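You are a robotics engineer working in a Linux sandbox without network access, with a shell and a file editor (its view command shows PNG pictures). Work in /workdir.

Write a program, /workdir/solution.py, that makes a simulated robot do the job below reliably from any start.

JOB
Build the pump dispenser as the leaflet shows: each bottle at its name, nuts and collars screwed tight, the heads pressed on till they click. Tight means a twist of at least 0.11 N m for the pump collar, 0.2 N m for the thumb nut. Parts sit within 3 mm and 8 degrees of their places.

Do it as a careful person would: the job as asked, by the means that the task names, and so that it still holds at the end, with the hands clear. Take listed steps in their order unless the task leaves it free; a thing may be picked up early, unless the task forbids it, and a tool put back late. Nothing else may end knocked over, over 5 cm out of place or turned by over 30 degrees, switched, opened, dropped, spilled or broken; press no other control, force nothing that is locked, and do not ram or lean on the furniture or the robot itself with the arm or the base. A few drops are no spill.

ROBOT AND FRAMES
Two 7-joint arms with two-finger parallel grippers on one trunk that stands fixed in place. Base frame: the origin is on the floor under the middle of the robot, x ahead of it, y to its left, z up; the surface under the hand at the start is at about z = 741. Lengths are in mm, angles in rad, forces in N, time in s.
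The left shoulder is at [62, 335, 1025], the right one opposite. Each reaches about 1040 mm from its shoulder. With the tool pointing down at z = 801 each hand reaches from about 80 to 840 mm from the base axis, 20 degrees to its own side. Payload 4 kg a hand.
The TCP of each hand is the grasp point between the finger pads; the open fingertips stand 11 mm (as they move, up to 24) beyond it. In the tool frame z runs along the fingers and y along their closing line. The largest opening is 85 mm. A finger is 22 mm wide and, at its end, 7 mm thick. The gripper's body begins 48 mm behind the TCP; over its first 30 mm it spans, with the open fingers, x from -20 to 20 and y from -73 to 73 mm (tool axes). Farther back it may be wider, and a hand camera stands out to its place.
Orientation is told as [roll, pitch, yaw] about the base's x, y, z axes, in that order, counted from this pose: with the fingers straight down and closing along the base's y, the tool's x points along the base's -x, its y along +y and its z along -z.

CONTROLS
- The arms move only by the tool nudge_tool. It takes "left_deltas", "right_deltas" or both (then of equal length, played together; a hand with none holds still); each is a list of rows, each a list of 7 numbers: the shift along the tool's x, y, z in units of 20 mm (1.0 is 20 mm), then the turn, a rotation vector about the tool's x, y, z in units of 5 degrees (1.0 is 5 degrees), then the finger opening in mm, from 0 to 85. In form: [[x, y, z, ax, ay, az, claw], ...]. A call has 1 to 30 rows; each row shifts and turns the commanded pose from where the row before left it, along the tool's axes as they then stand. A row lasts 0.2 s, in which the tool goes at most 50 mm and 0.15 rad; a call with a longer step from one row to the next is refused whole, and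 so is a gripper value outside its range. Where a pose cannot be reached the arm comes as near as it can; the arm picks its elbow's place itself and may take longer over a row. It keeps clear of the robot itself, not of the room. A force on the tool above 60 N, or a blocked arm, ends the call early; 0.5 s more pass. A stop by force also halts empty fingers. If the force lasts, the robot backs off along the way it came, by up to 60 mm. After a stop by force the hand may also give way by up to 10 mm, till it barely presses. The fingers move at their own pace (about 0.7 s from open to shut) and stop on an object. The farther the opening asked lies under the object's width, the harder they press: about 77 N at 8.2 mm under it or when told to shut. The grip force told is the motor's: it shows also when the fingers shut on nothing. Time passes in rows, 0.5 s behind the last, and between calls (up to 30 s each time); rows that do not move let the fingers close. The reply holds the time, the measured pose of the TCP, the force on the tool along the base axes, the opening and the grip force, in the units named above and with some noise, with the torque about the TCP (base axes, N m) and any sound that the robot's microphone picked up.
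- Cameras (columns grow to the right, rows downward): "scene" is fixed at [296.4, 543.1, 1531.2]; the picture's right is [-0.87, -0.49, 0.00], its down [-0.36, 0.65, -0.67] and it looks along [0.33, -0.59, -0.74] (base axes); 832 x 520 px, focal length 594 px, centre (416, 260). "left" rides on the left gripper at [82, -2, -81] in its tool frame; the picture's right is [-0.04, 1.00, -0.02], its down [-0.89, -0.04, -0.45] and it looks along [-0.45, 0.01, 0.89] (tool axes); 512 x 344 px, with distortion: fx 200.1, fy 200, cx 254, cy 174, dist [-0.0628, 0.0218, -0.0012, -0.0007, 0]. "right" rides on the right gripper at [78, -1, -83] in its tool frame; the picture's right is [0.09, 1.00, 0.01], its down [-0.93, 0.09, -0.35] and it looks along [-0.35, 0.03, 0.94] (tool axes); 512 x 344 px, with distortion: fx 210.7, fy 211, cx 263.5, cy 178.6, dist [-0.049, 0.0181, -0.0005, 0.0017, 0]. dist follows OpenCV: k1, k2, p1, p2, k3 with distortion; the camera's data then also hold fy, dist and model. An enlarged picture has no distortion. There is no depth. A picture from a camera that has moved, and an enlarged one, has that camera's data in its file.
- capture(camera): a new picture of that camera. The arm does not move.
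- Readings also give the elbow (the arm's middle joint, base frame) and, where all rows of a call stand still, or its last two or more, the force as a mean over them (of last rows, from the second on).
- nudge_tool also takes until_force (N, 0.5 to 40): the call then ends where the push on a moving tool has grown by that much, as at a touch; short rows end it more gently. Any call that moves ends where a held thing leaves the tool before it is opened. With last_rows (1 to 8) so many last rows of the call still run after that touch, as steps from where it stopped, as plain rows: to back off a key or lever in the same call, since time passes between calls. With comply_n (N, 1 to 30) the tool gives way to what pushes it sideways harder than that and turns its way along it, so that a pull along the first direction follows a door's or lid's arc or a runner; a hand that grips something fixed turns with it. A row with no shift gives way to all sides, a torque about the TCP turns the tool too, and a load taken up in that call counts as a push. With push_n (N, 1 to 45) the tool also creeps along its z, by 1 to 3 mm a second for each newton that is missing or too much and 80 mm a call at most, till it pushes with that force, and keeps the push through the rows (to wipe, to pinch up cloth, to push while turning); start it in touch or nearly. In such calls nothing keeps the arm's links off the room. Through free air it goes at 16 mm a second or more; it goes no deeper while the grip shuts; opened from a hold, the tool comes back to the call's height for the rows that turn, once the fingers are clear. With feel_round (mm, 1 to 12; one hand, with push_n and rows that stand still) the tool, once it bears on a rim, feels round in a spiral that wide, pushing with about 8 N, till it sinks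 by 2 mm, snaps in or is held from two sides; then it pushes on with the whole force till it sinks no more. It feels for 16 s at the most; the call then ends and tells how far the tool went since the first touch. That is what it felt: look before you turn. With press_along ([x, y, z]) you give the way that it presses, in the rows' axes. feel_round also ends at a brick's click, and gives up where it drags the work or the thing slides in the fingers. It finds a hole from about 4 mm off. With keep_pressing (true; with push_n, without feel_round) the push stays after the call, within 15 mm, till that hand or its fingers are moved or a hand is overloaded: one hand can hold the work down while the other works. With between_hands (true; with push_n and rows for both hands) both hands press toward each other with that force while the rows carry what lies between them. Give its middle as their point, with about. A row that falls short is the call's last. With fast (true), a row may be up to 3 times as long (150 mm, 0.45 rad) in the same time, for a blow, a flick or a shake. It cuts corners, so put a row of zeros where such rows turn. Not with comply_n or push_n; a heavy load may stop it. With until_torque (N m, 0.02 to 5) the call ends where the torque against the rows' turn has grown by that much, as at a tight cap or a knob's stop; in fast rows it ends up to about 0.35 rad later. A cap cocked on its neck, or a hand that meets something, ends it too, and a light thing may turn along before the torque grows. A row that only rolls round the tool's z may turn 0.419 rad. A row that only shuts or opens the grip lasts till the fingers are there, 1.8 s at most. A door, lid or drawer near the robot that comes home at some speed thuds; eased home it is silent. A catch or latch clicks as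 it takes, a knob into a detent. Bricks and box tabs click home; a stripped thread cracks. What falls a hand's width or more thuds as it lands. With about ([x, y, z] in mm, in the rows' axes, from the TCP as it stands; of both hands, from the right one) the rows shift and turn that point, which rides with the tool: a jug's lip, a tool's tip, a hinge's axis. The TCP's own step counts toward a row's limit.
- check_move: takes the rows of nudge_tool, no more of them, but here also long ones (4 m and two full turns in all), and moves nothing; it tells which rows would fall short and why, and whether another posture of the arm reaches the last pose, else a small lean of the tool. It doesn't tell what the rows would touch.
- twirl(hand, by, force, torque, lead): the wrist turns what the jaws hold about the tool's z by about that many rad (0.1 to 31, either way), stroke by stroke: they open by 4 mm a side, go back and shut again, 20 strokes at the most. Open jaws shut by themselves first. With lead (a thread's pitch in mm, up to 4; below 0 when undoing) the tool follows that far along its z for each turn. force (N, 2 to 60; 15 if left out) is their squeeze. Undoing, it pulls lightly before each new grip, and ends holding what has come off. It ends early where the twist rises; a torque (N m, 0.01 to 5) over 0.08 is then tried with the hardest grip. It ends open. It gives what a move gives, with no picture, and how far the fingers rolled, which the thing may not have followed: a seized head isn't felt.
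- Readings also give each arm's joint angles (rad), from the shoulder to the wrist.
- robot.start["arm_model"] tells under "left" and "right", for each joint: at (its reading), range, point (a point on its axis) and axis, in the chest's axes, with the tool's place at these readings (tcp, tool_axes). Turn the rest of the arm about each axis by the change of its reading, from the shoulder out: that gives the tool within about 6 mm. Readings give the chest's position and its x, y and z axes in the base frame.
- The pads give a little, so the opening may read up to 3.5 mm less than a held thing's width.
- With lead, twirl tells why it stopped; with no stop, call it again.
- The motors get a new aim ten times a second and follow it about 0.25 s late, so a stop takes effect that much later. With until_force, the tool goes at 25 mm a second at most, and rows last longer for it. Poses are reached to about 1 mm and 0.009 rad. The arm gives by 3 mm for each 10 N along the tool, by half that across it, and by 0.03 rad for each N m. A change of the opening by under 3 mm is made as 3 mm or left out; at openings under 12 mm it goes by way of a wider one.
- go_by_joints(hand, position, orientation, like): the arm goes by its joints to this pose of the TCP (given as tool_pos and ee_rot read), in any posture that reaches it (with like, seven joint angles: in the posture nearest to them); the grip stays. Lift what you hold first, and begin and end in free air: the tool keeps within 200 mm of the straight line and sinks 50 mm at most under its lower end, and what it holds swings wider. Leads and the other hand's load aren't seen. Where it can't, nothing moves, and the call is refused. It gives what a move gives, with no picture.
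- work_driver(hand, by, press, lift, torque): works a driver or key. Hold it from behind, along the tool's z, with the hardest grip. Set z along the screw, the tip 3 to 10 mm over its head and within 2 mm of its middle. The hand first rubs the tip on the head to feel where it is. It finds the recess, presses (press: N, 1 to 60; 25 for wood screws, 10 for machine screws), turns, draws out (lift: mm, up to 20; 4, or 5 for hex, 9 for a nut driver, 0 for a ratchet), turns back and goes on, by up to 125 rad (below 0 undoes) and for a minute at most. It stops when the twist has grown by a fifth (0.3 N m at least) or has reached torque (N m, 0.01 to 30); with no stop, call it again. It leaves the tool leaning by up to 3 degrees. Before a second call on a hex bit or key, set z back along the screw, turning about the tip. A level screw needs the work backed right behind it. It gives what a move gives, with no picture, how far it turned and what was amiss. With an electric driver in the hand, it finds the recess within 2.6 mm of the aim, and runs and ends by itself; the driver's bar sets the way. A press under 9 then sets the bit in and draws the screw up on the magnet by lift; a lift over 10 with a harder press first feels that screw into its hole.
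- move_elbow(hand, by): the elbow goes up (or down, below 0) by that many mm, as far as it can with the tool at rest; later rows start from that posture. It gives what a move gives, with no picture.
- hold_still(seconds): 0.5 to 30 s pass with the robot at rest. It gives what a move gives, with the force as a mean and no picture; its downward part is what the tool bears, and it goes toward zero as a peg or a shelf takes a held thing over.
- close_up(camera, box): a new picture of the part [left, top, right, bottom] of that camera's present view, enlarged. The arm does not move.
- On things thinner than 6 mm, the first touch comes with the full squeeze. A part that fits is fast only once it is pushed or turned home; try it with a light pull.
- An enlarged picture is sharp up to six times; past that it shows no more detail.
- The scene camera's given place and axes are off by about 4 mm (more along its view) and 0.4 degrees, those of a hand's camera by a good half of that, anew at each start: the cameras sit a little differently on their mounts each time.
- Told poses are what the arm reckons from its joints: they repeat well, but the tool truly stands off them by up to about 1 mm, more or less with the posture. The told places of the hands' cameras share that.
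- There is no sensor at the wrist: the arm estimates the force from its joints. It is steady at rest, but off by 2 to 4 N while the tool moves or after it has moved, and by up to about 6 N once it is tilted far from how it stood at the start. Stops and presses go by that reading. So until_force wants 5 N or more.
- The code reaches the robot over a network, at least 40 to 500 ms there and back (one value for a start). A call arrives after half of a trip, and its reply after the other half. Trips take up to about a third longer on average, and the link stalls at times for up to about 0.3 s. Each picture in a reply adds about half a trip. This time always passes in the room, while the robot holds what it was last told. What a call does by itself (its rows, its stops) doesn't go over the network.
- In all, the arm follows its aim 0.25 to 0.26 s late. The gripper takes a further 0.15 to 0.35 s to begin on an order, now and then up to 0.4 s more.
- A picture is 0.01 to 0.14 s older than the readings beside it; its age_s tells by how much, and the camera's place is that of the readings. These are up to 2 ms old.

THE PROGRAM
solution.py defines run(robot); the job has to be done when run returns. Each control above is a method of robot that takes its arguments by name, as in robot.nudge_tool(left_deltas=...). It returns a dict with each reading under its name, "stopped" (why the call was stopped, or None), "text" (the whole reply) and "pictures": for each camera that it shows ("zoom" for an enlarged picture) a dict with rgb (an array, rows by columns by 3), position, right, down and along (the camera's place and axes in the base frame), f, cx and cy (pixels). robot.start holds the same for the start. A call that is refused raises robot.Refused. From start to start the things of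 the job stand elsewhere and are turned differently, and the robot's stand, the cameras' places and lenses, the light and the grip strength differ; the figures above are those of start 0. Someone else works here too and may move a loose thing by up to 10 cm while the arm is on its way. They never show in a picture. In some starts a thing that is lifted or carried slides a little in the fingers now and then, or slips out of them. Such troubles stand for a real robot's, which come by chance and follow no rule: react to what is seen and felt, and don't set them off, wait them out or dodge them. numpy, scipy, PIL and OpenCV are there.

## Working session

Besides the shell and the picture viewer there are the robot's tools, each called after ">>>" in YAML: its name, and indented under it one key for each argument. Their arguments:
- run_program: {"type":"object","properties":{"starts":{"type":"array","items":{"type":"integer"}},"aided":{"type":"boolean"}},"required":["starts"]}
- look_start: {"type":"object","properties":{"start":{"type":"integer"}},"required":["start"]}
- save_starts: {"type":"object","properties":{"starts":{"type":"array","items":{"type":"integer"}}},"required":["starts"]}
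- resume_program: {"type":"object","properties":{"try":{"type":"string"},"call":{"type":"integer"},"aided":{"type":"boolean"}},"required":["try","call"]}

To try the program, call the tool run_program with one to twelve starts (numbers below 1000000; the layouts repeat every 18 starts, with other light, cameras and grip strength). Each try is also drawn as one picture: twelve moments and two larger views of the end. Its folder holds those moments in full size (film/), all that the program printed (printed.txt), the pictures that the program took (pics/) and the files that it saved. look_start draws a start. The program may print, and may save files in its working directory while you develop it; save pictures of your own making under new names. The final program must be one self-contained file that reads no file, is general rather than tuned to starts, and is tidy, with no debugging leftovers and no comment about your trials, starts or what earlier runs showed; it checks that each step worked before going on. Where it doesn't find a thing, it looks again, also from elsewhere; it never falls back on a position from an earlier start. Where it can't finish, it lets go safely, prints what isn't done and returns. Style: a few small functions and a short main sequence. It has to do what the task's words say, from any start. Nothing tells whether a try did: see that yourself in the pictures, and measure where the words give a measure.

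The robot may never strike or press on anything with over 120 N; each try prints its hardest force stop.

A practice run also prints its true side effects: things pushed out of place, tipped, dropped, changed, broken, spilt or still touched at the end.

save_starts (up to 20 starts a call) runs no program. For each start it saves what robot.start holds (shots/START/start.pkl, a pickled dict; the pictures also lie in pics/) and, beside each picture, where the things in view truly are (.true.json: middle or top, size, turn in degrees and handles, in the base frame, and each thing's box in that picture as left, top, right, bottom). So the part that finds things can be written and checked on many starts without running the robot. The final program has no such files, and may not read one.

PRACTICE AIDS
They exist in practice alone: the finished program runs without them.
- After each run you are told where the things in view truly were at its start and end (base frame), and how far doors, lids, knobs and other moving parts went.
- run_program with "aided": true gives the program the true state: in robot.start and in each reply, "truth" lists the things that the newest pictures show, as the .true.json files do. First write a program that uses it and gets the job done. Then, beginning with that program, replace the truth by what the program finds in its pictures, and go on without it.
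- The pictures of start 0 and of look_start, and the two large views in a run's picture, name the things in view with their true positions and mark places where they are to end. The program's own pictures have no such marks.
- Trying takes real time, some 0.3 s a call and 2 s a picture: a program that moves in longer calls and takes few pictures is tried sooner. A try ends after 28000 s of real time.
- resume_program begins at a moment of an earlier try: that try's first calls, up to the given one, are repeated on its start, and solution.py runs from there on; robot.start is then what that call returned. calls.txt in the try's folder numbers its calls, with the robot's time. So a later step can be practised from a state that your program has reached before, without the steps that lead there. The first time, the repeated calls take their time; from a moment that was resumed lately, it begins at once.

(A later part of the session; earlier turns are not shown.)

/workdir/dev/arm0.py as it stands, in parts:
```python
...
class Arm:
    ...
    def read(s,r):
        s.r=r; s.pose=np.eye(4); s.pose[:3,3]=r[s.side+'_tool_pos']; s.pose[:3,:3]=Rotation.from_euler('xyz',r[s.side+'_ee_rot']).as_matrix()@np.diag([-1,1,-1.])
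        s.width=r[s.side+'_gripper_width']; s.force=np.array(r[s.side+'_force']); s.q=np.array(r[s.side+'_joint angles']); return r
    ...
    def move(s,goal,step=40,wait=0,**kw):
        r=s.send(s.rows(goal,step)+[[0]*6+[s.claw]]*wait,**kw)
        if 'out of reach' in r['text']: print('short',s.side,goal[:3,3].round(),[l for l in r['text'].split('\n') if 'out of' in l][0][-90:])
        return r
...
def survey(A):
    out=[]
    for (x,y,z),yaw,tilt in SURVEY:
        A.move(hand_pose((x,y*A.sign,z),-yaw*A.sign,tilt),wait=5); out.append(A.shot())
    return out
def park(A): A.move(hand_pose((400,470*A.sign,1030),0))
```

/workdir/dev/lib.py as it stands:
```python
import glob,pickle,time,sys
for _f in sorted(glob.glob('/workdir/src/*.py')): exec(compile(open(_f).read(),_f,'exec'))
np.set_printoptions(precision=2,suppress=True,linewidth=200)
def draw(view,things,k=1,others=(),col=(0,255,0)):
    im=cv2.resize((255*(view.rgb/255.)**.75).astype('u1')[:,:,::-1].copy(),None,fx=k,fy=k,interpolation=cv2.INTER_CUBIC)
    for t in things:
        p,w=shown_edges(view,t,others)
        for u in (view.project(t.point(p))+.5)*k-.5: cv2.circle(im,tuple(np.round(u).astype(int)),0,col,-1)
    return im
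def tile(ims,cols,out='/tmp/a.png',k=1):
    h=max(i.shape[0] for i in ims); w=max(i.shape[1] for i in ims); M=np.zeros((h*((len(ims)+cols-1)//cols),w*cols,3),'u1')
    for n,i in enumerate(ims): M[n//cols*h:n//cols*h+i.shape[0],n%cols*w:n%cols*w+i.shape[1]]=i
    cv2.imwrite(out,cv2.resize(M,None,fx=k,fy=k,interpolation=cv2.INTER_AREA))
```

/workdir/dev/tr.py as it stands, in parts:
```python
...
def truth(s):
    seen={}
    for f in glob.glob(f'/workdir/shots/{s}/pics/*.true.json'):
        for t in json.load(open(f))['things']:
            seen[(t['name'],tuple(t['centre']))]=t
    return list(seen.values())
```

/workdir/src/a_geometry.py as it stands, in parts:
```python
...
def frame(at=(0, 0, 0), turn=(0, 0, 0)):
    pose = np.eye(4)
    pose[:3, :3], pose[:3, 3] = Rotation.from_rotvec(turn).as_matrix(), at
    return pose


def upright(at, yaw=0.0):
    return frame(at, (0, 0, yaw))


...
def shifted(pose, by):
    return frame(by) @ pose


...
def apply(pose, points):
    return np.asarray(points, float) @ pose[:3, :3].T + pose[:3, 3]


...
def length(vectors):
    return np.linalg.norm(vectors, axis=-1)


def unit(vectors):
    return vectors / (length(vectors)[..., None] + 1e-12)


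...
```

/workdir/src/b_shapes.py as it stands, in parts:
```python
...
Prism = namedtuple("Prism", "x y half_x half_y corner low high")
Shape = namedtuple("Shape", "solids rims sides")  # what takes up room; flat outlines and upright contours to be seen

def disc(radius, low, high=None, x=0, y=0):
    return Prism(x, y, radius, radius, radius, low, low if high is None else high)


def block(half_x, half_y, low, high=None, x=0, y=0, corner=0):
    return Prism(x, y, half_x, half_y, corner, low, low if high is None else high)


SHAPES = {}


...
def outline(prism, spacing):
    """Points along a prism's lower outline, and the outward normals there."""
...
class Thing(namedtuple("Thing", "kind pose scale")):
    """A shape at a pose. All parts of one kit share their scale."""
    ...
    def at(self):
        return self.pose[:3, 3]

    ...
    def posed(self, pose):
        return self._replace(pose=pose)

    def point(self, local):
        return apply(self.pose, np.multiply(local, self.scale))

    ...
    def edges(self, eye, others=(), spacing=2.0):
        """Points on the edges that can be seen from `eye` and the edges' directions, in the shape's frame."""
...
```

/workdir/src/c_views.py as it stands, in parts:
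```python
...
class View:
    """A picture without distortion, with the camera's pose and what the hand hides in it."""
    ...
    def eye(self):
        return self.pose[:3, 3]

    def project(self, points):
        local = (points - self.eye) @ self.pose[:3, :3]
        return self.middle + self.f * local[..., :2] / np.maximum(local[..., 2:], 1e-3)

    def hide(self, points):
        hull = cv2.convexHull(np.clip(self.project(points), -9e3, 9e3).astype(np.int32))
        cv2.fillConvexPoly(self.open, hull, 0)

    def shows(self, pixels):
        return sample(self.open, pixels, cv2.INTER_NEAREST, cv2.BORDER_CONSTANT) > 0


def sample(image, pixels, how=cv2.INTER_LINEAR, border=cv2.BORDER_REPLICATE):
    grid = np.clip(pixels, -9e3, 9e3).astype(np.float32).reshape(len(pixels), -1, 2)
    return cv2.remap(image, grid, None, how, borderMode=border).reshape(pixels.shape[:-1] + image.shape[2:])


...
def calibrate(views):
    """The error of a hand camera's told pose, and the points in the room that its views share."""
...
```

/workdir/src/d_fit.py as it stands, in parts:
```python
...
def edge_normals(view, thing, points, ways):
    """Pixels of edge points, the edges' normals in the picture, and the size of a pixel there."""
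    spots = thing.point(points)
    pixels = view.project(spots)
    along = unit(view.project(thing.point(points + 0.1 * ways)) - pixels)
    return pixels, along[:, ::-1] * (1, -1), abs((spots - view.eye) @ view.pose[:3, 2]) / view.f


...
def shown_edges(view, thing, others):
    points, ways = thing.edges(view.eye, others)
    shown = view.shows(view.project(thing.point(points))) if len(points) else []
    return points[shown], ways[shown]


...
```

View /tmp/a.png

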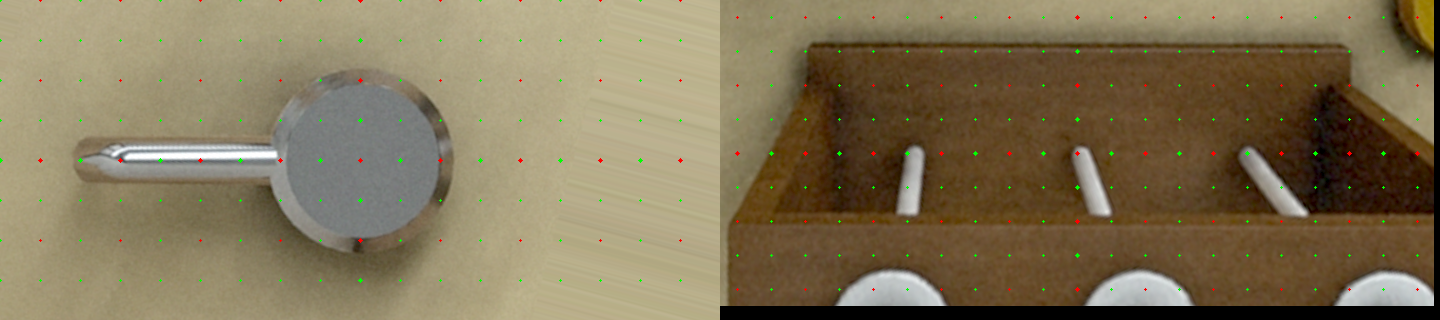

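```bash
cd /workdir
cat src/a_geometry.py src/c_views.py dev/arm0.py > solution.py; cat >> solution.py <<'E'
SURVEY=[((470,260,1020),2.3,-.1),((560,120,1010),1.3,0),((640,60,1020),.45,.55),((730,110,1020),.2,.6),((720,250,1020),.1,.6),((660,400,1010),-.1,.5),((480,330,1000),0,.4),((490,130,990),.2,.4),((620,240,1000),-1.7,0)]
def run(robot):
    L=Arm(robot,'left'); R=Arm(robot,'right'); Z=[]
    R.move(shifted(R.pose,(-30,-80,0)))
    S=survey(L); park(L); S+=survey(R)
    T={(t['name'],tuple(t['centre'])):t for t in robot.start['truth']+robot.capture(camera='scene')['truth']}
    pickle.dump((list(T.values()),S),open('survey.pkl','wb'))
E
```

```text
(no output)
```

>>> run_program:
  starts: [18,19,20,3,4,5,6,7,8,9,10,11]
  aided: true

```text
start 18: the program ran to its end; ended at 72 s after 40 calls; force stops 0; side effects: none; picture: runs/011_start18/film.png
truly, at the start (base frame, mm): dispenser stand middle [711.0, -33.0, 808.0], turned -106.0 degrees; shampoo refill bottle middle [661.0, 350.0, 803.0], turned -121.0 degrees; dip tube pump middle [787.0, -313.0, 818.0], turned -95.0 degrees; conditioner refill bottle middle [783.0, 160.0, 803.0], turned -114.0 degrees; dip tube pump middle [769.0, -359.0, 818.0], turned -54.0 degrees; body wash refill bottle middle [714.0, 253.0, 803.0], turned -79.0 degrees; dip tube pump middle [751.0, -405.0, 818.0], turned 135.0 degrees; locking bar middle [566.0, 177.0, 756.0], turned 87.0 degrees; pump collar middle [713.0, 161.0, 752.0], turned -94.0 degrees; pump head middle [665.0, -248.0, 749.0], turned -147.0 degrees; pump collar middle [494.0, -212.0, 752.0], turned -114.0 degrees; pump head middle [586.0, -272.0, 749.0], turned -64.0 degrees; pump collar middle [666.0, -389.0, 752.0], turned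 -101.0 degrees; pump head middle [633.0, 207.0, 749.0], turned 74.0 degrees; thumb nut middle [769.0, -239.0, 748.0], turned -106.0 degrees; thumb nut middle [515.0, -122.0, 748.0], turned -97.0 degrees
truly, at the end (base frame, mm): dispenser stand middle [711.0, -33.0, 808.0], turned -106.0 degrees; shampoo refill bottle middle [661.0, 350.0, 803.0], turned -121.0 degrees; dip tube pump middle [787.0, -313.0, 818.0], turned -95.0 degrees; conditioner refill bottle middle [783.0, 160.0, 803.0], turned -114.0 degrees; dip tube pump middle [769.0, -359.0, 818.0], turned -54.0 degrees; body wash refill bottle middle [714.0, 253.0, 803.0], turned -79.0 degrees; dip tube pump middle [751.0, -405.0, 818.0], turned 135.0 degrees; locking bar middle [566.0, 177.0, 756.0], turned 87.0 degrees; pump collar middle [713.0, 161.0, 752.0], turned -94.0 degrees; pump head middle [665.0, -248.0, 749.0], turned -147.0 degrees; pump collar middle [494.0, -212.0, 752.0], turned -114.0 degrees; pump head middle [586.0, -272.0, 749.0], turned -64.0 degrees; pump collar middle [666.0, -389.0, 752.0], turned -101.0 degrees; pump head middle [633.0, 207.0, 749.0], turned 74.0 degrees; thumb nut middle [769.0, -239.0, 748.0], turned -106.0 degrees; thumb nut middle [515.0, -122.0, 748.0], turned -97.0 degrees

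start 19: the program ran to its end; ended at 59 s after 39 calls; force stops 0; side effects: none; picture: runs/011_start19/film.png
truly, at the start (base frame, mm): dispenser stand middle [718.0, -43.0, 805.0], turned -66.0 degrees; shampoo refill bottle middle [825.0, 160.0, 800.0], turned -111.0 degrees; dip tube pump middle [781.0, -298.0, 814.0], turned -130.0 degrees; conditioner refill bottle middle [645.0, 352.0, 800.0], turned -95.0 degrees; dip tube pump middle [769.0, -341.0, 814.0], turned -50.0 degrees; body wash refill bottle middle [748.0, 266.0, 800.0], turned -84.0 degrees; dip tube pump middle [756.0, -384.0, 814.0], turned 11.0 degrees; locking bar middle [545.0, 163.0, 757.0], turned -151.0 degrees; pump collar middle [685.0, -232.0, 755.0], turned -75.0 degrees; pump head middle [474.0, -209.0, 752.0], turned -126.0 degrees; pump collar middle [629.0, -305.0, 755.0], turned -91.0 degrees; pump head middle [711.0, 175.0, 752.0], turned -108.0 degrees; pump collar middle [612.0, -198.0, 755.0], turned -100.0 degrees; pump head middle [562.0, -424.0, 752.0], turned -63.0 degrees; thumb nut middle [665.0, -396.0, 751.0], turned -45.0 degrees; thumb nut middle [685.0, 140.0, 751.0], turned -87.0 degrees
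truly, at the end (base frame, mm): dispenser stand middle [718.0, -43.0, 805.0], turned -66.0 degrees; shampoo refill bottle middle [825.0, 160.0, 800.0], turned -111.0 degrees; dip tube pump middle [781.0, -298.0, 814.0], turned -130.0 degrees; conditioner refill bottle middle [645.0, 352.0, 800.0], turned -95.0 degrees; dip tube pump middle [769.0, -341.0, 814.0], turned -50.0 degrees; body wash refill bottle middle [748.0, 266.0, 800.0], turned -84.0 degrees; dip tube pump middle [756.0, -384.0, 814.0], turned 11.0 degrees; locking bar middle [545.0, 163.0, 757.0], turned -151.0 degrees; pump collar middle [685.0, -232.0, 755.0], turned -75.0 degrees; pump head middle [474.0, -209.0, 752.0], turned -126.0 degrees; pump collar middle [629.0, -305.0, 755.0], turned -91.0 degrees; pump head middle [711.0, 175.0, 752.0], turned -108.0 degrees; pump collar middle [612.0, -198.0, 755.0], turned -100.0 degrees; pump head middle [562.0, -424.0, 752.0], turned -63.0 degrees; thumb nut middle [665.0, -396.0, 751.0], turned -45.0 degrees; thumb nut middle [685.0, 140.0, 751.0], turned -87.0 degrees

start 20: the program ran to its end; ended at 60 s after 39 calls; force stops 0; side effects: none; picture: runs/011_start20/film.png
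truly, at the start (base frame, mm): dispenser stand middle [691.0, -90.0, 808.0], turned -105.0 degrees; shampoo refill bottle middle [750.0, 105.0, 803.0], turned -88.0 degrees; dip tube pump middle [700.0, -338.0, 818.0], turned 133.0 degrees; conditioner refill bottle middle [755.0, 307.0, 803.0], turned -93.0 degrees; dip tube pump middle [713.0, -388.0, 818.0], turned -58.0 degrees; body wash refill bottle middle [769.0, 174.0, 803.0], turned -84.0 degrees; dip tube pump middle [726.0, -438.0, 818.0], turned 37.0 degrees; locking bar middle [572.0, 134.0, 750.0], turned -140.0 degrees; pump collar middle [554.0, -208.0, 750.0], turned -127.0 degrees; pump head middle [563.0, -274.0, 747.0], turned -115.0 degrees; pump collar middle [619.0, -337.0, 750.0], turned -95.0 degrees; pump head middle [458.0, -363.0, 747.0], turned -122.0 degrees; pump collar middle [643.0, -477.0, 750.0], turned -78.0 degrees; pump head middle [685.0, 93.0, 747.0], turned -54.0 degrees; thumb nut middle [539.0, -336.0, 746.0], turned -102.0 degrees; thumb nut middle [719.0, 166.0, 746.0], turned -74.0 degrees
truly, at the end (base frame, mm): dispenser stand middle [691.0, -90.0, 808.0], turned -105.0 degrees; shampoo refill bottle middle [750.0, 105.0, 803.0], turned -88.0 degrees; dip tube pump middle [700.0, -338.0, 818.0], turned 133.0 degrees; conditioner refill bottle middle [755.0, 307.0, 803.0], turned -93.0 degrees; dip tube pump middle [713.0, -388.0, 818.0], turned -58.0 degrees; body wash refill bottle middle [769.0, 174.0, 803.0], turned -84.0 degrees; dip tube pump middle [726.0, -438.0, 818.0], turned 37.0 degrees; locking bar middle [572.0, 134.0, 750.0], turned -140.0 degrees; pump collar middle [554.0, -208.0, 750.0], turned -127.0 degrees; pump head middle [563.0, -274.0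, 747.0], turned -115.0 degrees; pump collar middle [619.0, -337.0, 750.0], turned -95.0 degrees; pump head middle [458.0, -363.0, 747.0], turned -122.0 degrees; pump collar middle [643.0, -477.0, 750.0], turned -78.0 degrees; pump head middle [685.0, 93.0, 747.0], turned -54.0 degrees; thumb nut middle [539.0, -336.0, 746.0], turned -102.0 degrees; thumb nut middle [719.0, 166.0, 746.0], turned -74.0 degrees

start 3: the program ran to its end; ended at 65 s after 40 calls; force stops 0; side effects: none; picture: runs/011_start3/film.png
truly, at the start (base frame, mm): dispenser stand middle [720.0, -83.0, 804.0], turned -100.0 degrees; shampoo refill bottle middle [648.0, 239.0, 799.0], turned -68.0 degrees; dip tube pump middle [765.0, -317.0, 815.0], turned 87.0 degrees; conditioner refill bottle middle [741.0, 176.0, 799.0], turned 75.0 degrees; dip tube pump middle [766.0, -368.0, 815.0], turned 14.0 degrees; body wash refill bottle middle [816.0, 129.0, 799.0], turned 91.0 degrees; dip tube pump middle [767.0, -419.0, 815.0], turned -177.0 degrees; locking bar middle [532.0, 168.0, 751.0], turned -90.0 degrees; pump collar middle [680.0, 124.0, 747.0], turned -61.0 degrees; pump head middle [519.0, -368.0, 744.0], turned -100.0 degrees; pump collar middle [680.0, -276.0, 747.0], turned -107.0 degrees; pump head middle [519.0, -314.0, 744.0], turned -73.0 degrees; pump collar middle [675.0, -407.0, 747.0], turned -95.0 degrees; pump head middle [642.0, 37.0, 744.0], turned 88.0 degrees; thumb nut middle [486.0, -114.0, 743.0], turned -84.0 degrees; thumb nut middle [581.0, -202.0, 743.0], turned -87.0 degrees
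truly, at the end (base frame, mm): dispenser stand middle [720.0, -83.0, 804.0], turned -100.0 degrees; shampoo refill bottle middle [648.0, 239.0, 799.0], turned -68.0 degrees; dip tube pump middle [765.0, -317.0, 815.0], turned 87.0 degrees; conditioner refill bottle middle [741.0, 176.0, 799.0], turned 75.0 degrees; dip tube pump middle [766.0, -368.0, 815.0], turned 14.0 degrees; body wash refill bottle middle [816.0, 129.0, 799.0], turned 91.0 degrees; dip tube pump middle [767.0, -419.0, 815.0], turned -177.0 degrees; locking bar middle [532.0, 168.0, 751.0], turned -90.0 degrees; pump collar middle [680.0, 124.0, 747.0], turned -61.0 degrees; pump head middle [519.0, -368.0, 744.0], turned -100.0 degrees; pump collar middle [680.0, -276.0, 747.0], turned -107.0 degrees; pump head middle [519.0, -314.0, 744.0], turned -73.0 degrees; pump collar middle [675.0, -407.0, 747.0], turned -95.0 degrees; pump head middle [642.0, 37.0, 744.0], turned 88.0 degrees; thumb nut middle [486.0, -114.0, 743.0], turned -84.0 degrees; thumb nut middle [581.0, -202.0, 743.0], turned -87.0 degrees

start 4: the program ran to its end; ended at 74 s after 39 calls; force stops 0; side effects: none; picture: runs/011_start4/film.png
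truly, at the start (base frame, mm): dispenser stand middle [697.0, -41.0, 814.0], turned -85.0 degrees; shampoo refill bottle middle [686.0, 323.0, 809.0], turned 118.0 degrees; dip tube pump middle [751.0, -325.0, 825.0], turned -35.0 degrees; conditioner refill bottle middle [767.0, 141.0, 809.0], turned 90.0 degrees; dip tube pump middle [760.0, -375.0, 825.0], turned 76.0 degrees; body wash refill bottle middle [750.0, 220.0, 809.0], turned -89.0 degrees; dip tube pump middle [769.0, -425.0, 825.0], turned 157.0 degrees; locking bar middle [473.0, 74.0, 763.0], turned -137.0 degrees; pump collar middle [598.0, 81.0, 757.0], turned -127.0 degrees; pump head middle [603.0, -242.0, 754.0], turned -91.0 degrees; pump collar middle [623.0, -341.0, 757.0], turned -102.0 degrees; pump head middle [484.0, -204.0, 754.0], turned -113.0 degrees; pump collar middle [618.0, -419.0, 757.0], turned -131.0 degrees; pump head middle [505.0, -382.0, 754.0], turned -94.0 degrees; thumb nut middle [581.0, -157.0, 753.0], turned -98.0 degrees; thumb nut middle [715.0, 144.0, 753.0], turned -128.0 degrees
truly, at the end (base frame, mm): dispenser stand middle [697.0, -41.0, 814.0], turned -85.0 degrees; shampoo refill bottle middle [686.0, 323.0, 809.0], turned 118.0 degrees; dip tube pump middle [751.0, -325.0, 825.0], turned -35.0 degrees; conditioner refill bottle middle [767.0, 141.0, 809.0], turned 90.0 degrees; dip tube pump middle [760.0, -375.0, 825.0], turned 76.0 degrees; body wash refill bottle middle [750.0, 220.0, 809.0], turned -89.0 degrees; dip tube pump middle [769.0, -425.0, 825.0], turned 157.0 degrees; locking bar middle [473.0, 74.0, 763.0], turned -137.0 degrees; pump collar middle [598.0, 81.0, 757.0], turned -127.0 degrees; pump head middle [603.0, -242.0, 754.0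], turned -91.0 degrees; pump collar middle [623.0, -341.0, 757.0], turned -102.0 degrees; pump head middle [484.0, -204.0, 754.0], turned -113.0 degrees; pump collar middle [618.0, -419.0, 757.0], turned -131.0 degrees; pump head middle [505.0, -382.0, 754.0], turned -94.0 degrees; thumb nut middle [581.0, -157.0, 753.0], turned -98.0 degrees; thumb nut middle [715.0, 144.0, 753.0], turned -128.0 degrees

start 5: the program ran to its end; ended at 66 s after 39 calls; force stops 0; side effects: none; picture: runs/011_start5/film.png
truly, at the start (base frame, mm): dispenser stand middle [696.0, -122.0, 797.0], turned -106.0 degrees; shampoo refill bottle middle [808.0, 138.0, 793.0], turned 110.0 degrees; dip tube pump middle [764.0, -330.0, 807.0], turned 112.0 degrees; conditioner refill bottle middle [899.0, 199.0, 793.0], turned -146.0 degrees; dip tube pump middle [746.0, -376.0, 807.0], turned -159.0 degrees; body wash refill bottle middle [837.0, 41.0, 793.0], turned 79.0 degrees; dip tube pump middle [729.0, -421.0, 807.0], turned 154.0 degrees; locking bar middle [543.0, 102.0, 748.0], turned -95.0 degrees; pump collar middle [658.0, -299.0, 743.0], turned -99.0 degrees; pump head middle [518.0, -223.0, 740.0], turned -66.0 degrees; pump collar middle [518.0, -398.0, 743.0], turned -81.0 degrees; pump head middle [564.0, -276.0, 740.0], turned -93.0 degrees; pump collar middle [678.0, 123.0, 743.0], turned -112.0 degrees; pump head middle [631.0, -441.0, 740.0], turned 53.0 degrees; thumb nut middle [655.0, -393.0, 739.0], turned -88.0 degrees; thumb nut middle [685.0, 248.0, 739.0], turned -94.0 degrees
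truly, at the end (base frame, mm): dispenser stand middle [696.0, -122.0, 797.0], turned -106.0 degrees; shampoo refill bottle middle [808.0, 138.0, 793.0], turned 110.0 degrees; dip tube pump middle [764.0, -330.0, 807.0], turned 112.0 degrees; conditioner refill bottle middle [899.0, 199.0, 793.0], turned -146.0 degrees; dip tube pump middle [746.0, -376.0, 807.0], turned -159.0 degrees; body wash refill bottle middle [837.0, 41.0, 793.0], turned 79.0 degrees; locking bar middle [543.0, 102.0, 748.0], turned -95.0 degrees; pump collar middle [658.0, -299.0, 743.0], turned -99.0 degrees; pump head middle [518.0, -223.0, 740.0], turned -66.0 degrees; pump collar middle [518.0, -398.0, 743.0], turned -81.0 degrees; pump head middle [564.0, -276.0, 740.0], turned -93.0 degrees; pump collar middle [678.0, 123.0, 743.0], turned -112.0 degrees; pump head middle [631.0, -441.0, 740.0], turned 53.0 degrees; thumb nut middle [655.0, -393.0, 739.0], turned -88.0 degrees; thumb nut middle [685.0, 248.0, 739.0], turned -94.0 degrees; pump rack middle [746.0, -376.0, 788.0], turned -111.0 degrees

start 6: the program ran to its end; ended at 66 s after 39 calls; force stops 0; side effects: none; picture: runs/011_start6/film.png
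truly, at the start (base frame, mm): dispenser stand middle [722.0, -103.0, 801.0], turned -110.0 degrees; shampoo refill bottle middle [749.0, 102.0, 796.0], turned -75.0 degrees; dip tube pump middle [790.0, -297.0, 812.0], turned 160.0 degrees; conditioner refill bottle middle [786.0, 256.0, 796.0], turned 88.0 degrees; dip tube pump middle [773.0, -345.0, 812.0], turned 175.0 degrees; body wash refill bottle middle [862.0, 273.0, 796.0], turned 93.0 degrees; dip tube pump middle [757.0, -394.0, 812.0], turned 152.0 degrees; locking bar middle [607.0, 153.0, 748.0], turned 88.0 degrees; pump collar middle [691.0, 108.0, 743.0], turned -91.0 degrees; pump head middle [527.0, -233.0, 741.0], turned -98.0 degrees; pump collar middle [712.0, -293.0, 743.0], turned -113.0 degrees; pump head middle [586.0, -309.0, 741.0], turned -79.0 degrees; pump collar middle [647.0, -458.0, 743.0], turned -127.0 degrees; pump head middle [726.0, 271.0, 741.0], turned 51.0 degrees; thumb nut middle [572.0, -166.0, 740.0], turned -89.0 degrees; thumb nut middle [500.0, -408.0, 740.0], turned -108.0 degrees
truly, at the end (base frame, mm): dispenser stand middle [722.0, -103.0, 801.0], turned -110.0 degrees; shampoo refill bottle middle [749.0, 102.0, 796.0], turned -75.0 degrees; dip tube pump middle [790.0, -297.0, 812.0], turned 160.0 degrees; conditioner refill bottle middle [786.0, 256.0, 796.0], turned 88.0 degrees; dip tube pump middle [773.0, -345.0, 812.0], turned 175.0 degrees; body wash refill bottle middle [862.0, 273.0, 796.0], turned 93.0 degrees; dip tube pump middle [757.0, -394.0, 812.0], turned 152.0 degrees; locking bar middle [607.0, 153.0, 748.0], turned 88.0 degrees; pump collar middle [691.0, 108.0, 743.0], turned -91.0 degrees; pump head middle [527.0, -233.0, 741.0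], turned -98.0 degrees; pump collar middle [712.0, -293.0, 743.0], turned -113.0 degrees; pump head middle [586.0, -309.0, 741.0], turned -79.0 degrees; pump collar middle [647.0, -458.0, 743.0], turned -127.0 degrees; pump head middle [726.0, 271.0, 741.0], turned 51.0 degrees; thumb nut middle [572.0, -166.0, 740.0], turned -89.0 degrees; thumb nut middle [500.0, -408.0, 740.0], turned -108.0 degrees

start 7: the program ran to its end; ended at 71 s after 40 calls; force stops 0; side effects: none; picture: runs/011_start7/film.png
truly, at the start (base frame, mm): dispenser stand middle [698.0, -95.0, 797.0], turned -98.0 degrees; shampoo refill bottle middle [735.0, 98.0, 793.0], turned -101.0 degrees; dip tube pump middle [776.0, -328.0, 807.0], turned 115.0 degrees; conditioner refill bottle middle [809.0, 151.0, 793.0], turned 105.0 degrees; dip tube pump middle [761.0, -372.0, 807.0], turned 65.0 degrees; body wash refill bottle middle [688.0, 220.0, 793.0], turned 64.0 degrees; dip tube pump middle [746.0, -415.0, 807.0], turned -109.0 degrees; locking bar middle [546.0, 137.0, 748.0], turned 65.0 degrees; pump collar middle [605.0, -195.0, 745.0], turned -105.0 degrees; pump head middle [515.0, -237.0, 743.0], turned -99.0 degrees; pump collar middle [744.0, 155.0, 745.0], turned -102.0 degrees; pump head middle [648.0, -321.0, 743.0], turned 122.0 degrees; pump collar middle [567.0, -415.0, 745.0], turned -105.0 degrees; pump head middle [661.0, -414.0, 743.0], turned 78.0 degrees; thumb nut middle [648.0, 123.0, 742.0], turned -116.0 degrees; thumb nut middle [547.0, -353.0, 742.0], turned -121.0 degrees
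truly, at the end (base frame, mm): dispenser stand middle [698.0, -95.0, 797.0], turned -98.0 degrees; shampoo refill bottle middle [735.0, 98.0, 793.0], turned -101.0 degrees; dip tube pump middle [776.0, -328.0, 807.0], turned 115.0 degrees; conditioner refill bottle middle [809.0, 151.0, 793.0], turned 105.0 degrees; dip tube pump middle [761.0, -372.0, 807.0], turned 65.0 degrees; body wash refill bottle middle [688.0, 220.0, 793.0], turned 64.0 degrees; dip tube pump middle [746.0, -415.0, 807.0], turned -109.0 degrees; locking bar middle [546.0, 137.0, 748.0], turned 65.0 degrees; pump collar middle [605.0, -195.0, 745.0], turned -105.0 degrees; pump head middle [515.0, -237.0, 743.0], turned -99.0 degrees; pump collar middle [744.0, 155.0, 745.0], turned -102.0 degrees; pump head middle [648.0, -321.0, 743.0], turned 122.0 degrees; pump head middle [661.0, -414.0, 743.0], turned 78.0 degrees; thumb nut middle [648.0, 123.0, 742.0], turned -116.0 degrees; thumb nut middle [547.0, -353.0, 742.0], turned -121.0 degrees; pump rack middle [761.0, -372.0, 788.0], turned -109.0 degrees

start 8: the program ran to its end; ended at 64 s after 39 calls; force stops 0; side effects: none; picture: runs/011_start8/film.png
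truly, at the start (base frame, mm): dispenser stand middle [676.0, -45.0, 804.0], turned -105.0 degrees; shampoo refill bottle middle [759.0, 106.0, 800.0], turned -106.0 degrees; dip tube pump middle [794.0, -330.0, 814.0], turned -97.0 degrees; conditioner refill bottle middle [835.0, 270.0, 800.0], turned -110.0 degrees; dip tube pump middle [770.0, -370.0, 814.0], turned 104.0 degrees; body wash refill bottle middle [751.0, 207.0, 800.0], turned -132.0 degrees; dip tube pump middle [746.0, -409.0, 814.0], turned -39.0 degrees; locking bar middle [477.0, 94.0, 758.0], turned 129.0 degrees; pump collar middle [671.0, -256.0, 752.0], turned -76.0 degrees; pump head middle [621.0, 272.0, 749.0], turned -67.0 degrees; pump collar middle [613.0, -304.0, 752.0], turned -62.0 degrees; pump head middle [549.0, -345.0, 749.0], turned -76.0 degrees; pump collar middle [612.0, -395.0, 752.0], turned -86.0 degrees; pump head middle [416.0, -273.0, 749.0], turned -84.0 degrees; thumb nut middle [658.0, 144.0, 748.0], turned -88.0 degrees; thumb nut middle [503.0, -135.0, 748.0], turned -93.0 degrees
truly, at the end (base frame, mm): dispenser stand middle [676.0, -45.0, 804.0], turned -105.0 degrees; shampoo refill bottle middle [759.0, 106.0, 800.0], turned -106.0 degrees; dip tube pump middle [794.0, -330.0, 814.0], turned -97.0 degrees; conditioner refill bottle middle [835.0, 270.0, 800.0], turned -110.0 degrees; dip tube pump middle [770.0, -370.0, 814.0], turned 104.0 degrees; body wash refill bottle middle [751.0, 207.0, 800.0], turned -132.0 degrees; dip tube pump middle [746.0, -409.0, 814.0], turned -39.0 degrees; locking bar middle [477.0, 94.0, 758.0], turned 129.0 degrees; pump collar middle [671.0, -256.0, 752.0], turned -76.0 degrees; pump head middle [621.0, 272.0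, 749.0], turned -67.0 degrees; pump collar middle [613.0, -304.0, 752.0], turned -62.0 degrees; pump head middle [549.0, -345.0, 749.0], turned -76.0 degrees; pump collar middle [612.0, -395.0, 752.0], turned -86.0 degrees; pump head middle [416.0, -273.0, 749.0], turned -84.0 degrees; thumb nut middle [658.0, 144.0, 748.0], turned -88.0 degrees; thumb nut middle [503.0, -135.0, 748.0], turned -93.0 degrees

start 9: the program ran to its end; ended at 65 s after 39 calls; force stops 0; side effects: none; picture: runs/011_start9/film.png
truly, at the start (base frame, mm): dispenser stand middle [677.0, -51.0, 815.0], turned -99.0 degrees; shampoo refill bottle middle [628.0, 172.0, 810.0], turned -101.0 degrees; dip tube pump middle [712.0, -325.0, 825.0], turned 94.0 degrees; conditioner refill bottle middle [677.0, 253.0, 810.0], turned -118.0 degrees; dip tube pump middle [718.0, -374.0, 825.0], turned 33.0 degrees; body wash refill bottle middle [753.0, 153.0, 810.0], turned -112.0 degrees; dip tube pump middle [724.0, -424.0, 825.0], turned 45.0 degrees; locking bar middle [522.0, 126.0, 763.0], turned -88.0 degrees; pump collar middle [779.0, 76.0, 759.0], turned -112.0 degrees; pump head middle [591.0, -244.0, 756.0], turned -110.0 degrees; pump collar middle [678.0, 160.0, 759.0], turned -80.0 degrees; pump head middle [486.0, -249.0, 756.0], turned -78.0 degrees; pump collar middle [605.0, -390.0, 759.0], turned -98.0 degrees; pump head middle [670.0, -240.0, 756.0], turned 109.0 degrees; thumb nut middle [749.0, -203.0, 755.0], turned -90.0 degrees; thumb nut middle [570.0, -201.0, 755.0], turned -79.0 degrees
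truly, at the end (base frame, mm): dispenser stand middle [677.0, -51.0, 815.0], turned -99.0 degrees; shampoo refill bottle middle [628.0, 172.0, 810.0], turned -101.0 degrees; dip tube pump middle [712.0, -325.0, 825.0], turned 94.0 degrees; conditioner refill bottle middle [677.0, 253.0, 810.0], turned -118.0 degrees; dip tube pump middle [718.0, -374.0, 825.0], turned 33.0 degrees; body wash refill bottle middle [753.0, 153.0, 810.0], turned -112.0 degrees; dip tube pump middle [724.0, -424.0, 825.0], turned 45.0 degrees; locking bar middle [522.0, 126.0, 763.0], turned -88.0 degrees; pump collar middle [779.0, 76.0, 759.0], turned -112.0 degrees; pump head middle [591.0, -244.0, 756.0], turned -110.0 degrees; pump collar middle [678.0, 160.0, 759.0], turned -80.0 degrees; pump head middle [486.0, -249.0, 756.0], turned -78.0 degrees; pump collar middle [605.0, -390.0, 759.0], turned -98.0 degrees; pump head middle [670.0, -240.0, 756.0], turned 109.0 degrees; thumb nut middle [749.0, -203.0, 755.0], turned -90.0 degrees; thumb nut middle [570.0, -201.0, 755.0], turned -79.0 degrees

start 10: the program ran to its end; ended at 58 s after 39 calls; force stops 0; side effects: none; picture: runs/011_start10/film.png
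truly, at the start (base frame, mm): dispenser stand middle [721.0, -41.0, 797.0], turned -93.0 degrees; shampoo refill bottle middle [737.0, 167.0, 793.0], turned -72.0 degrees; dip tube pump middle [747.0, -260.0, 806.0], turned 174.0 degrees; conditioner refill bottle middle [649.0, 376.0, 793.0], turned -118.0 degrees; dip tube pump middle [745.0, -305.0, 806.0], turned -70.0 degrees; body wash refill bottle middle [803.0, 266.0, 793.0], turned -52.0 degrees; dip tube pump middle [743.0, -350.0, 806.0], turned 136.0 degrees; locking bar middle [459.0, 182.0, 747.0], turned 105.0 degrees; pump collar middle [670.0, -198.0, 746.0], turned -101.0 degrees; pump head middle [550.0, -77.0, 744.0], turned -110.0 degrees; pump collar middle [640.0, -257.0, 746.0], turned -101.0 degrees; pump head middle [552.0, -270.0, 744.0], turned -69.0 degrees; pump collar middle [682.0, -362.0, 746.0], turned -108.0 degrees; pump head middle [629.0, 181.0, 744.0], turned 79.0 degrees; thumb nut middle [627.0, -208.0, 743.0], turned -62.0 degrees; thumb nut middle [590.0, 290.0, 743.0], turned -103.0 degrees
truly, at the end (base frame, mm): dispenser stand middle [721.0, -41.0, 797.0], turned -93.0 degrees; shampoo refill bottle middle [737.0, 167.0, 793.0], turned -72.0 degrees; dip tube pump middle [747.0, -260.0, 806.0], turned 174.0 degrees; conditioner refill bottle middle [649.0, 376.0, 793.0], turned -118.0 degrees; dip tube pump middle [745.0, -305.0, 806.0], turned -70.0 degrees; body wash refill bottle middle [803.0, 266.0, 793.0], turned -52.0 degrees; dip tube pump middle [743.0, -350.0, 806.0], turned 136.0 degrees; locking bar middle [459.0, 182.0, 747.0], turned 105.0 degrees; pump collar middle [670.0, -198.0, 746.0], turned -101.0 degrees; pump head middle [550.0, -77.0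, 744.0], turned -110.0 degrees; pump collar middle [640.0, -257.0, 746.0], turned -101.0 degrees; pump head middle [552.0, -270.0, 744.0], turned -69.0 degrees; pump collar middle [682.0, -362.0, 746.0], turned -108.0 degrees; pump head middle [629.0, 181.0, 744.0], turned 79.0 degrees; thumb nut middle [627.0, -208.0, 743.0], turned -62.0 degrees; thumb nut middle [590.0, 290.0, 743.0], turned -103.0 degrees

start 11: the program ran to its end; ended at 59 s after 39 calls; force stops 0; side effects: none; picture: runs/011_start11/film.png
truly, at the start (base frame, mm): dispenser stand middle [700.0, 56.0, 804.0], turned -88.0 degrees; shampoo refill bottle middle [725.0, 357.0, 799.0], turned 120.0 degrees; dip tube pump middle [774.0, -195.0, 815.0], turned -27.0 degrees; conditioner refill bottle middle [634.0, 257.0, 799.0], turned 122.0 degrees; dip tube pump middle [776.0, -245.0, 815.0], turned 101.0 degrees; body wash refill bottle middle [730.0, 456.0, 799.0], turned -68.0 degrees; dip tube pump middle [779.0, -296.0, 815.0], turned 116.0 degrees; locking bar middle [480.0, 104.0, 751.0], turned -76.0 degrees; pump collar middle [654.0, -136.0, 747.0], turned -82.0 degrees; pump head middle [499.0, -141.0, 744.0], turned -46.0 degrees; pump collar middle [693.0, -216.0, 747.0], turned -58.0 degrees; pump head middle [655.0, 352.0, 744.0], turned -109.0 degrees; pump collar middle [685.0, -331.0, 747.0], turned -101.0 degrees; pump head middle [591.0, -156.0, 744.0], turned -76.0 degrees; thumb nut middle [571.0, 295.0, 743.0], turned -101.0 degrees; thumb nut middle [479.0, -245.0, 743.0], turned -103.0 degrees
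truly, at the end (base frame, mm): dispenser stand middle [700.0, 56.0, 804.0], turned -88.0 degrees; shampoo refill bottle middle [725.0, 357.0, 799.0], turned 120.0 degrees; dip tube pump middle [774.0, -195.0, 815.0], turned -27.0 degrees; conditioner refill bottle middle [634.0, 257.0, 799.0], turned 122.0 degrees; dip tube pump middle [776.0, -245.0, 815.0], turned 101.0 degrees; body wash refill bottle middle [730.0, 456.0, 799.0], turned -68.0 degrees; dip tube pump middle [779.0, -296.0, 815.0], turned 116.0 degrees; locking bar middle [480.0, 104.0, 751.0], turned -76.0 degrees; pump collar middle [654.0, -136.0, 747.0], turned -82.0 degrees; pump head middle [499.0, -141.0, 744.0], turned -46.0 degrees; pump collar middle [693.0, -216.0, 747.0], turned -58.0 degrees; pump head middle [655.0, 352.0, 744.0], turned -109.0 degrees; pump collar middle [685.0, -331.0, 747.0], turned -101.0 degrees; pump head middle [591.0, -156.0, 744.0], turned -76.0 degrees; thumb nut middle [571.0, 295.0, 743.0], turned -101.0 degrees; thumb nut middle [479.0, -245.0, 743.0], turned -103.0 degrees
```

```bash
cd /workdir; python3 - <<'E'
s=open('src/b_shapes.py').read()
s=s.replace('SHAPES = {}\n','''POCKETS, POSTS, RACK_HOLES = (-60, 0, 60), (-116, 116), (-48, 0, 48)
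TAGS = [block(18.1, 5, 14, x=x, y=-34.2) for x in POCKETS]
COLUMNS = [disc(radius, low, high, x=x) for x in POSTS for radius, low, high in ((6.5, 14, 108.5), (3, 108.5, 128.3))]
BAR_FACE = [block(132, 19, 8)] + [disc(13, 8, x=x) for x in POCKETS] + [disc(3.7, 8, x=x) for x in POSTS]
SHAPES = {
    "stand": Shape([block(135, 42.5, 0, 13), block(88.6, 24.6, 13, 28)] + COLUMNS,
                   TAGS + [block(135, 42.5, 13, corner=1)]
                   + [block(*size, x=x) for x in POCKETS for size in ((28.6, 24.6, 30), (23.6, 19.6, 28))]
                   + [disc(radius, z, x=x) for x in POSTS for radius, z in ((6.5, 108.5), (2, 129.3))], COLUMNS),
    "bottle": Shape([block(23, 19, 0, 93, corner=2.5), disc(11.7, 93, 119.2)],
                    [disc(8.7, 119.2), disc(11.7, 119.5), block(22.7, 18.7, 93, corner=2.5)],
                    [block(23, 19, 2, 91, corner=2.5), disc(11.8, 95, 119)]),
    "bar": Shape([block(132, 19, 0, 8)], BAR_FACE, []),
    "nut": Shape([disc(13.5, 4, 13.7), disc(8, 0, 4)],
                 [disc(13.1, 14), disc(3.75, 14), disc(13.4, 4)], [disc(13.5, 4, 13.5)]),
    "pump": Shape([disc(2.5, 0, 70), disc(7.5, 62, 97), disc(11.5, 97, 98.4), disc(6, 98, 118), disc(3.5, 118, 124.2)],
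                  [disc(11.5, 98.4), disc(6, 118), disc(3.3, 124.4)], [disc(6, 99, 117.5), disc(3.5, 118.5, 124)]),
    "collar": Shape([disc(16.5, 0, 20.6)], [disc(16.45, 20.6), disc(7.25, 21), disc(16.5, 0)], [disc(16.5, 0, 20)]),
    "head": Shape([disc(11.5, 0, 14), disc(9.5, 14, 16), block(2.8, 13, 5, 12, y=-23)],
                  [disc(9.5, 16), disc(11.5, 14), block(2.8, 12, 12, y=-23), disc(11, 0)], [disc(11.3, 0, 14)]),
    "rack": Shape([block(80, 19.5, 0, 109), block(80, 32, 0, 6)], [block(80, 19.5, 109), block(80, 32, 6)], []),
}
''')
s=s.replace('''Shape = namedtuple("Shape", "solids rims sides")  # what takes up room; flat outlines and upright contours to be seen''','''# solids take up room; rims are level outlines, the plainest first; sides show upright contours
Shape = namedtuple("Shape", "solids rims sides")''')
s+='''def fingertip(opening):
    """How far the fingertips stand beyond the TCP."""
    return np.sqrt(57.15 ** 2 - (opening / 2 - 6) ** 2) - 33


def hand_boxes(opening):
    """The hand as boxes in the tool frame, by two opposite corners. Its camera sees the first five."""
    tip, gap = fingertip(opening), opening / 2
    finger = [((-11, gap, tip - 42), (11, gap + 8, tip)), ((-15, gap - 2, tip - 72), (15, gap + 30, tip - 40))]
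    body = [((-20, -73, -100), (20, 73, -48)), ((-42, -44, -300), (42, 44, -92)), ((-58, -21, -120), (-30, 21, -78)),
            ((64, -24, -118), (108, 24, -74)), ((40, -46, -170), (76, 46, -135))]
    return np.array(finger + [np.multiply(box, (1, -1, 1)) for box in finger] + body)


@lru_cache(maxsize=None)
def hand_points(opening):
    """Points all over the hand's surface, in the tool frame."""
    points = []
    for low, high in hand_boxes(opening):
        spacing = np.interp(high[2], (-90, -20, 0), (22, 12, 6))
        grid = np.array(list(itertools.product(*(np.linspace(a, b, int(abs(b - a) / spacing) + 2)
                                                 for a, b in zip(low, high)))))
        points.append(grid[((grid == low) | (grid == high)).any(1)])
    return np.vstack(points)


'''
open('src/b_shapes.py','w').write(s)
E
cat > src/e_find.py <<'E'
# ---------------------------------------------------------------- finding things

GRAIN = 2.0
AREA = np.mgrid[300:1000:GRAIN, -640:640:GRAIN, 0:1][:, :, :, 0].transpose(1, 2, 0)
ON_TABLE, LOOSE = (4, 4, 0.5, 0, 0, 6, 0), (4, 4, 4, 4, 4, 6, 0)


def seen_from_above(view, z):
    """The picture laid on the level z, and how good a view it gives of each spot."""
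    spots = AREA + (0, 0, z)
    pixels = view.project(spots)
    shown = cv2.erode(view.shows(pixels).astype(np.uint8), np.ones((5, 5)))
    return sample(view.tone, pixels), (shown * np.maximum(unit(view.eye - spots)[..., 2], 0) ** 4).astype(np.float32)


def table_height(views):
    """The level on which the grain of the table agrees best between the views."""
    def agreement(z):
        grains = []
        for view in views:
            tone, weight = seen_from_above(view, z)
            grain = tone[..., 1] - cv2.blur(tone[..., 1], (9, 9))
            grains.append(grain * weight * (cv2.blur(abs(grain), (11, 11)) < 0.15))
        return (np.sum(grains, 0) ** 2).sum() / np.square(grains).sum()

    rough = max(np.arange(717, 766, 6), key=agreement)
    return float(max(rough + np.arange(-3, 4, 1.5), key=agreement))


def edge_field(tone):
    """The direction of edges as a doubled angle, of length 1 where they are clear."""
    x, y = (cv2.Sobel(tone, cv2.CV_32F, *order, scale=1 / 8) for order in ((1, 0), (0, 1)))
    xx, yy, xy = (x * x).sum(2), (y * y).sum(2), (x * y).sum(2)
    return np.dstack([xx - yy, 2 * xy]) / (xx + yy + 0.15)[..., None]


def doubled(normals):
    return np.stack([normals[:, 0] ** 2 - normals[:, 1] ** 2, 2 * normals[:, 0] * normals[:, 1]], 1)


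def sightings(kind, views, foot, scales, yaws, count):
    """The likeliest places of an upright thing, by those of its rims that lie at about one level."""
    rims = [rim for rim in SHAPES[kind].rims if abs(rim.low - SHAPES[kind].rims[0].low) < 5]
    points, normals = (np.vstack(part) for part in zip(*(outline(rim, 2.0) for rim in rims)))
    layers = [seen_from_above(view, foot + rims[0].low * np.mean(scales)) for view in views]
    field = sum(edge_field(tone) * weight[..., None] for tone, weight in layers)
    field /= sum(weight for _, weight in layers)[..., None] + 0.05
    tried = list(itertools.product(scales, yaws))
    best, which = np.full(field.shape[:2], -1.0), np.zeros(field.shape[:2], int)
    for number, (scale, yaw) in enumerate(tried):
        turn = upright((0, 0, 0), yaw)
        cells = np.round(apply(turn, points)[:, :2] * scale / GRAIN).astype(int)
        half = abs(cells).max(0)
        stencil = np.zeros((*(2 * half + 1), 2), np.float32)
        np.add.at(stencil, tuple((cells + half).T), doubled(apply(turn, normals)[:, 1::-1]) / len(cells))
        score = sum(cv2.filter2D(field[..., i], -1, stencil[..., i], borderType=cv2.BORDER_CONSTANT) for i in (0, 1))
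        which[score > best] = number
        best = np.maximum(best, score)
    found = []
    for _ in range(count):
        cell = np.unravel_index(best.argmax(), best.shape)
        scale, yaw = tried[which[cell]]
        found.append(Thing(kind, upright(AREA[cell] + (0, 0, foot), yaw), scale))
        best[length(AREA - AREA[cell]) < 20] = -1
    return found


def facing(views, thing, count=5):
    """The views that show a thing best."""
    middle = thing.point([(0, 0, SHAPES[thing.kind].rims[0].low)])
    views = [view for view in views if view.shows(view.project(middle))[0]]
    return sorted(views, key=lambda view: length((view.eye - middle[0]) * (2, 2, 1)) / view.f)[:count]


def best_guess(guesses, views, spread, others=()):
    """Of the guesses, each shifted about on the level, the one that lies best on the views' edges."""
    steps = np.linspace(-spread, spread, int(spread) // 2 * 2 + 1)
    shifts = np.array(list(itertools.product(steps, steps, [0])))
    scores = np.zeros((len(guesses), len(shifts)))
    counts = np.full((len(guesses), 1), 10.0)
    for view in views:
        blur = max(0.3, 0.5 * view.f / length(view.eye - guesses[0].at))
        field = edge_field(cv2.GaussianBlur(view.tone, (0, 0), blur) * max(1, blur))
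        for number, guess in enumerate(guesses):
            points, ways = shown_edges(view, guess, others)
            if len(points):
                normals = edge_normals(view, guess, points, ways)[1]
                found = sample(field, view.project(guess.point(points) + shifts[:, None]))
                scores[number] += (found * doubled(normals)).sum((1, 2))
                counts[number] += len(points)
    number, shift = np.unravel_index((scores / counts).argmax(), scores.shape)
    return guesses[number].posed(shifted(guesses[number].pose, shifts[shift])), (scores / counts).max()


def colour(views, spots):
    """The usual tone of some spots in the views."""
    tones = [sample(view.tone, pixels)[view.shows(pixels)] for view in views for pixels in [view.project(spots)]]
    return np.median(np.vstack(tones), 0)


E
mkdir -p data; for d in runs/011_start*; do cp $d/survey.pkl data/survey_${d##*start}.pkl; done
cat >> dev/lib.py <<'E'
def mkview(c,e=np.eye(4)):
    v=View(c,e)
    for lo,hi in hand_boxes(c['width'])[:5]:
        m=np.sign(hi-lo)*3; v.hide(apply(c['tool'],list(itertools.product(*zip(lo-m,hi+m)))))
    return v
sys.path.insert(0,'/workdir/dev'); from tr import truth
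NAMES={'stand':'stand','bottle':'bottle','bar':'bar','nut':'nut','pump':'dip','collar':'collar','head':'head','rack':'rack'}
def true_things(T):
    k=[t for t in T if 'stand' in t['name']][0]['size'][0]/270; out=[]
    for t in T:
        kind=[a for a,b in NAMES.items() if b in t['name']][0]
        p=upright([*t['centre'][:2],t['centre'][2]-t['size'][2]/2],np.radians(t['yaw']))
        if kind=='head': p=p@frame((0,12.25*k,0))
        out.append(Thing(kind,p,k))
    return out
E
cat > dev/t1.py <<'E'
exec(open('/workdir/dev/lib.py').read())
for s in sys.argv[1:]:
    T,S=pickle.load(open(f'/workdir/data/survey_{s}.pkl','rb')); TT=true_things(truth(s)); t0=time.time()
    V=[]
    for side in ('left','right'):
        e,p=calibrate([mkview(c) for c in S if c['side']==side]); V+=[mkview(c,e) for c in S if c['side']==side]
    t1=time.time(); z=table_height(V); t2=time.time()
    st=sightings('stand',V,z,np.arange(.9,1.11,.025),np.radians(np.arange(-150,-29,2)),1)[0]
    st,sh=fit(st,facing(V,st,10),(4,4,3,0,0,3,3),4); k=st.scale
    print(s,'z',z,st.at-TT[0].at,'k %.4f %.4f'%(k,TT[0].scale),'share %.2f'%sh,'t %.1f %.1f %.1f'%(t1-t0,t2-t1,time.time()-t2)); z=st.at[2]
    for kind,foot,yaws,n in [('bar',11*k,np.arange(0,180,2),3),('rack',0,np.arange(0,180,3),2),('pump',12*k,[0],5),('bottle',0,[0],6),('collar',0,[0],6),('nut',0,[0],7),('head',0,np.arange(0,360,10),7)]:
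        out=[]
        for c in sightings(kind,V,z+foot,[k],np.radians(yaws),n):
            W=facing(V,c)
            if not W: continue
            c,sc=best_guess([c.posed(c.pose@frame(turn=(0,0,a))) for a in np.radians(np.arange(0,180,8))] if kind=='bottle' else [c],W,2)
            c,sh=fit(c,W,LOOSE if kind=='bar' else ON_TABLE,3); d=min(length((c.at-t.at)[:2]) for t in TT if t.kind==(kind if kind!='rack' else 'pump'))
            sc=best_guess([c],W,0)[1]
            out.append('%s%.2f/%.2f'%('*' if d<3 else ' ',sc,sh))
        print('   ',kind,*out)
E
python3 dev/t1.py 18 19 5
```

```text
18 z 741.0 [ 1.36  0.52 -0.71] k 1.0371 1.0333 share 0.67 t 1.5 2.6 9.7
    bar *0.94/0.80  0.59/0.52  0.61/0.48
    rack *0.69/0.63  0.31/0.26
    pump *0.66/0.60 *0.62/0.57 *0.68/0.62  0.19/0.20  0.19/0.22
    bottle *0.70/0.71 *0.72/0.70 *0.70/0.72  0.18/0.21  0.13/0.19  0.19/0.19
    collar *0.80/0.65 *0.81/0.78 *0.69/0.54  0.56/0.28  0.42/0.30  0.42/0.31
    nut *0.81/0.70 *0.72/0.66  0.56/0.29  0.62/0.30  0.58/0.34  0.41/0.32  0.43/0.32
    head  0.69/0.40  0.67/0.39  0.67/0.35  0.51/0.27  0.55/0.36 *0.51/0.53 *0.48/0.48
19 z 745.5 [-0.27 -0.15  0.54] k 0.9265 0.9259 share 0.75 t 1.1 2.4 9.6
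    bar *0.94/0.85  0.61/0.53  0.60/0.61
    rack *0.70/0.63  0.26/0.32
    pump *0.57/0.61 *0.62/0.63 *0.62/0.63  0.19/0.16  0.17/0.18
    bottle *0.70/0.79 *0.71/0.76 *0.73/0.79  0.20/0.18  0.21/0.24  0.23/0.23
    collar *0.83/0.85 *0.82/0.86 *0.83/0.85  0.40/0.31  0.45/0.32  0.38/0.22
    nut *0.80/0.87 *0.74/0.77  0.61/0.34  0.60/0.37  0.56/0.31  0.46/0.34  0.48/0.30
    head  0.66/0.43  0.53/0.33  0.60/0.38 *0.55/0.57  0.48/0.28  0.49/0.36 *0.47/0.48
5 z 732.0 [-0.88  0.45 -0.52] k 1.0139 1.0111 share 0.72 t 1.4 2.3 9.6
    bar *0.94/0.60  0.64/0.41  0.56/0.39
    rack *0.64/0.50  0.20/0.17
    pump *0.54/0.59 *0.52/0.56 *0.62/0.64  0.17/0.13  0.05/0.10
    bottle *0.66/0.54 *0.67/0.58 *0.65/0.61  0.17/0.25  0.15/0.22  0.14/0.15
    collar *0.84/0.70 *0.83/0.69 *0.82/0.70  0.44/0.27  0.43/0.24  0.44/0.27
    nut *0.75/0.80 *0.74/0.79  0.58/0.23  0.53/0.20  0.58/0.20  0.51/0.30  0.45/0.31
    head  0.74/0.44  0.71/0.44  0.70/0.38 *0.57/0.56 *0.56/0.55 *0.52/0.57  0.48/0.31
```

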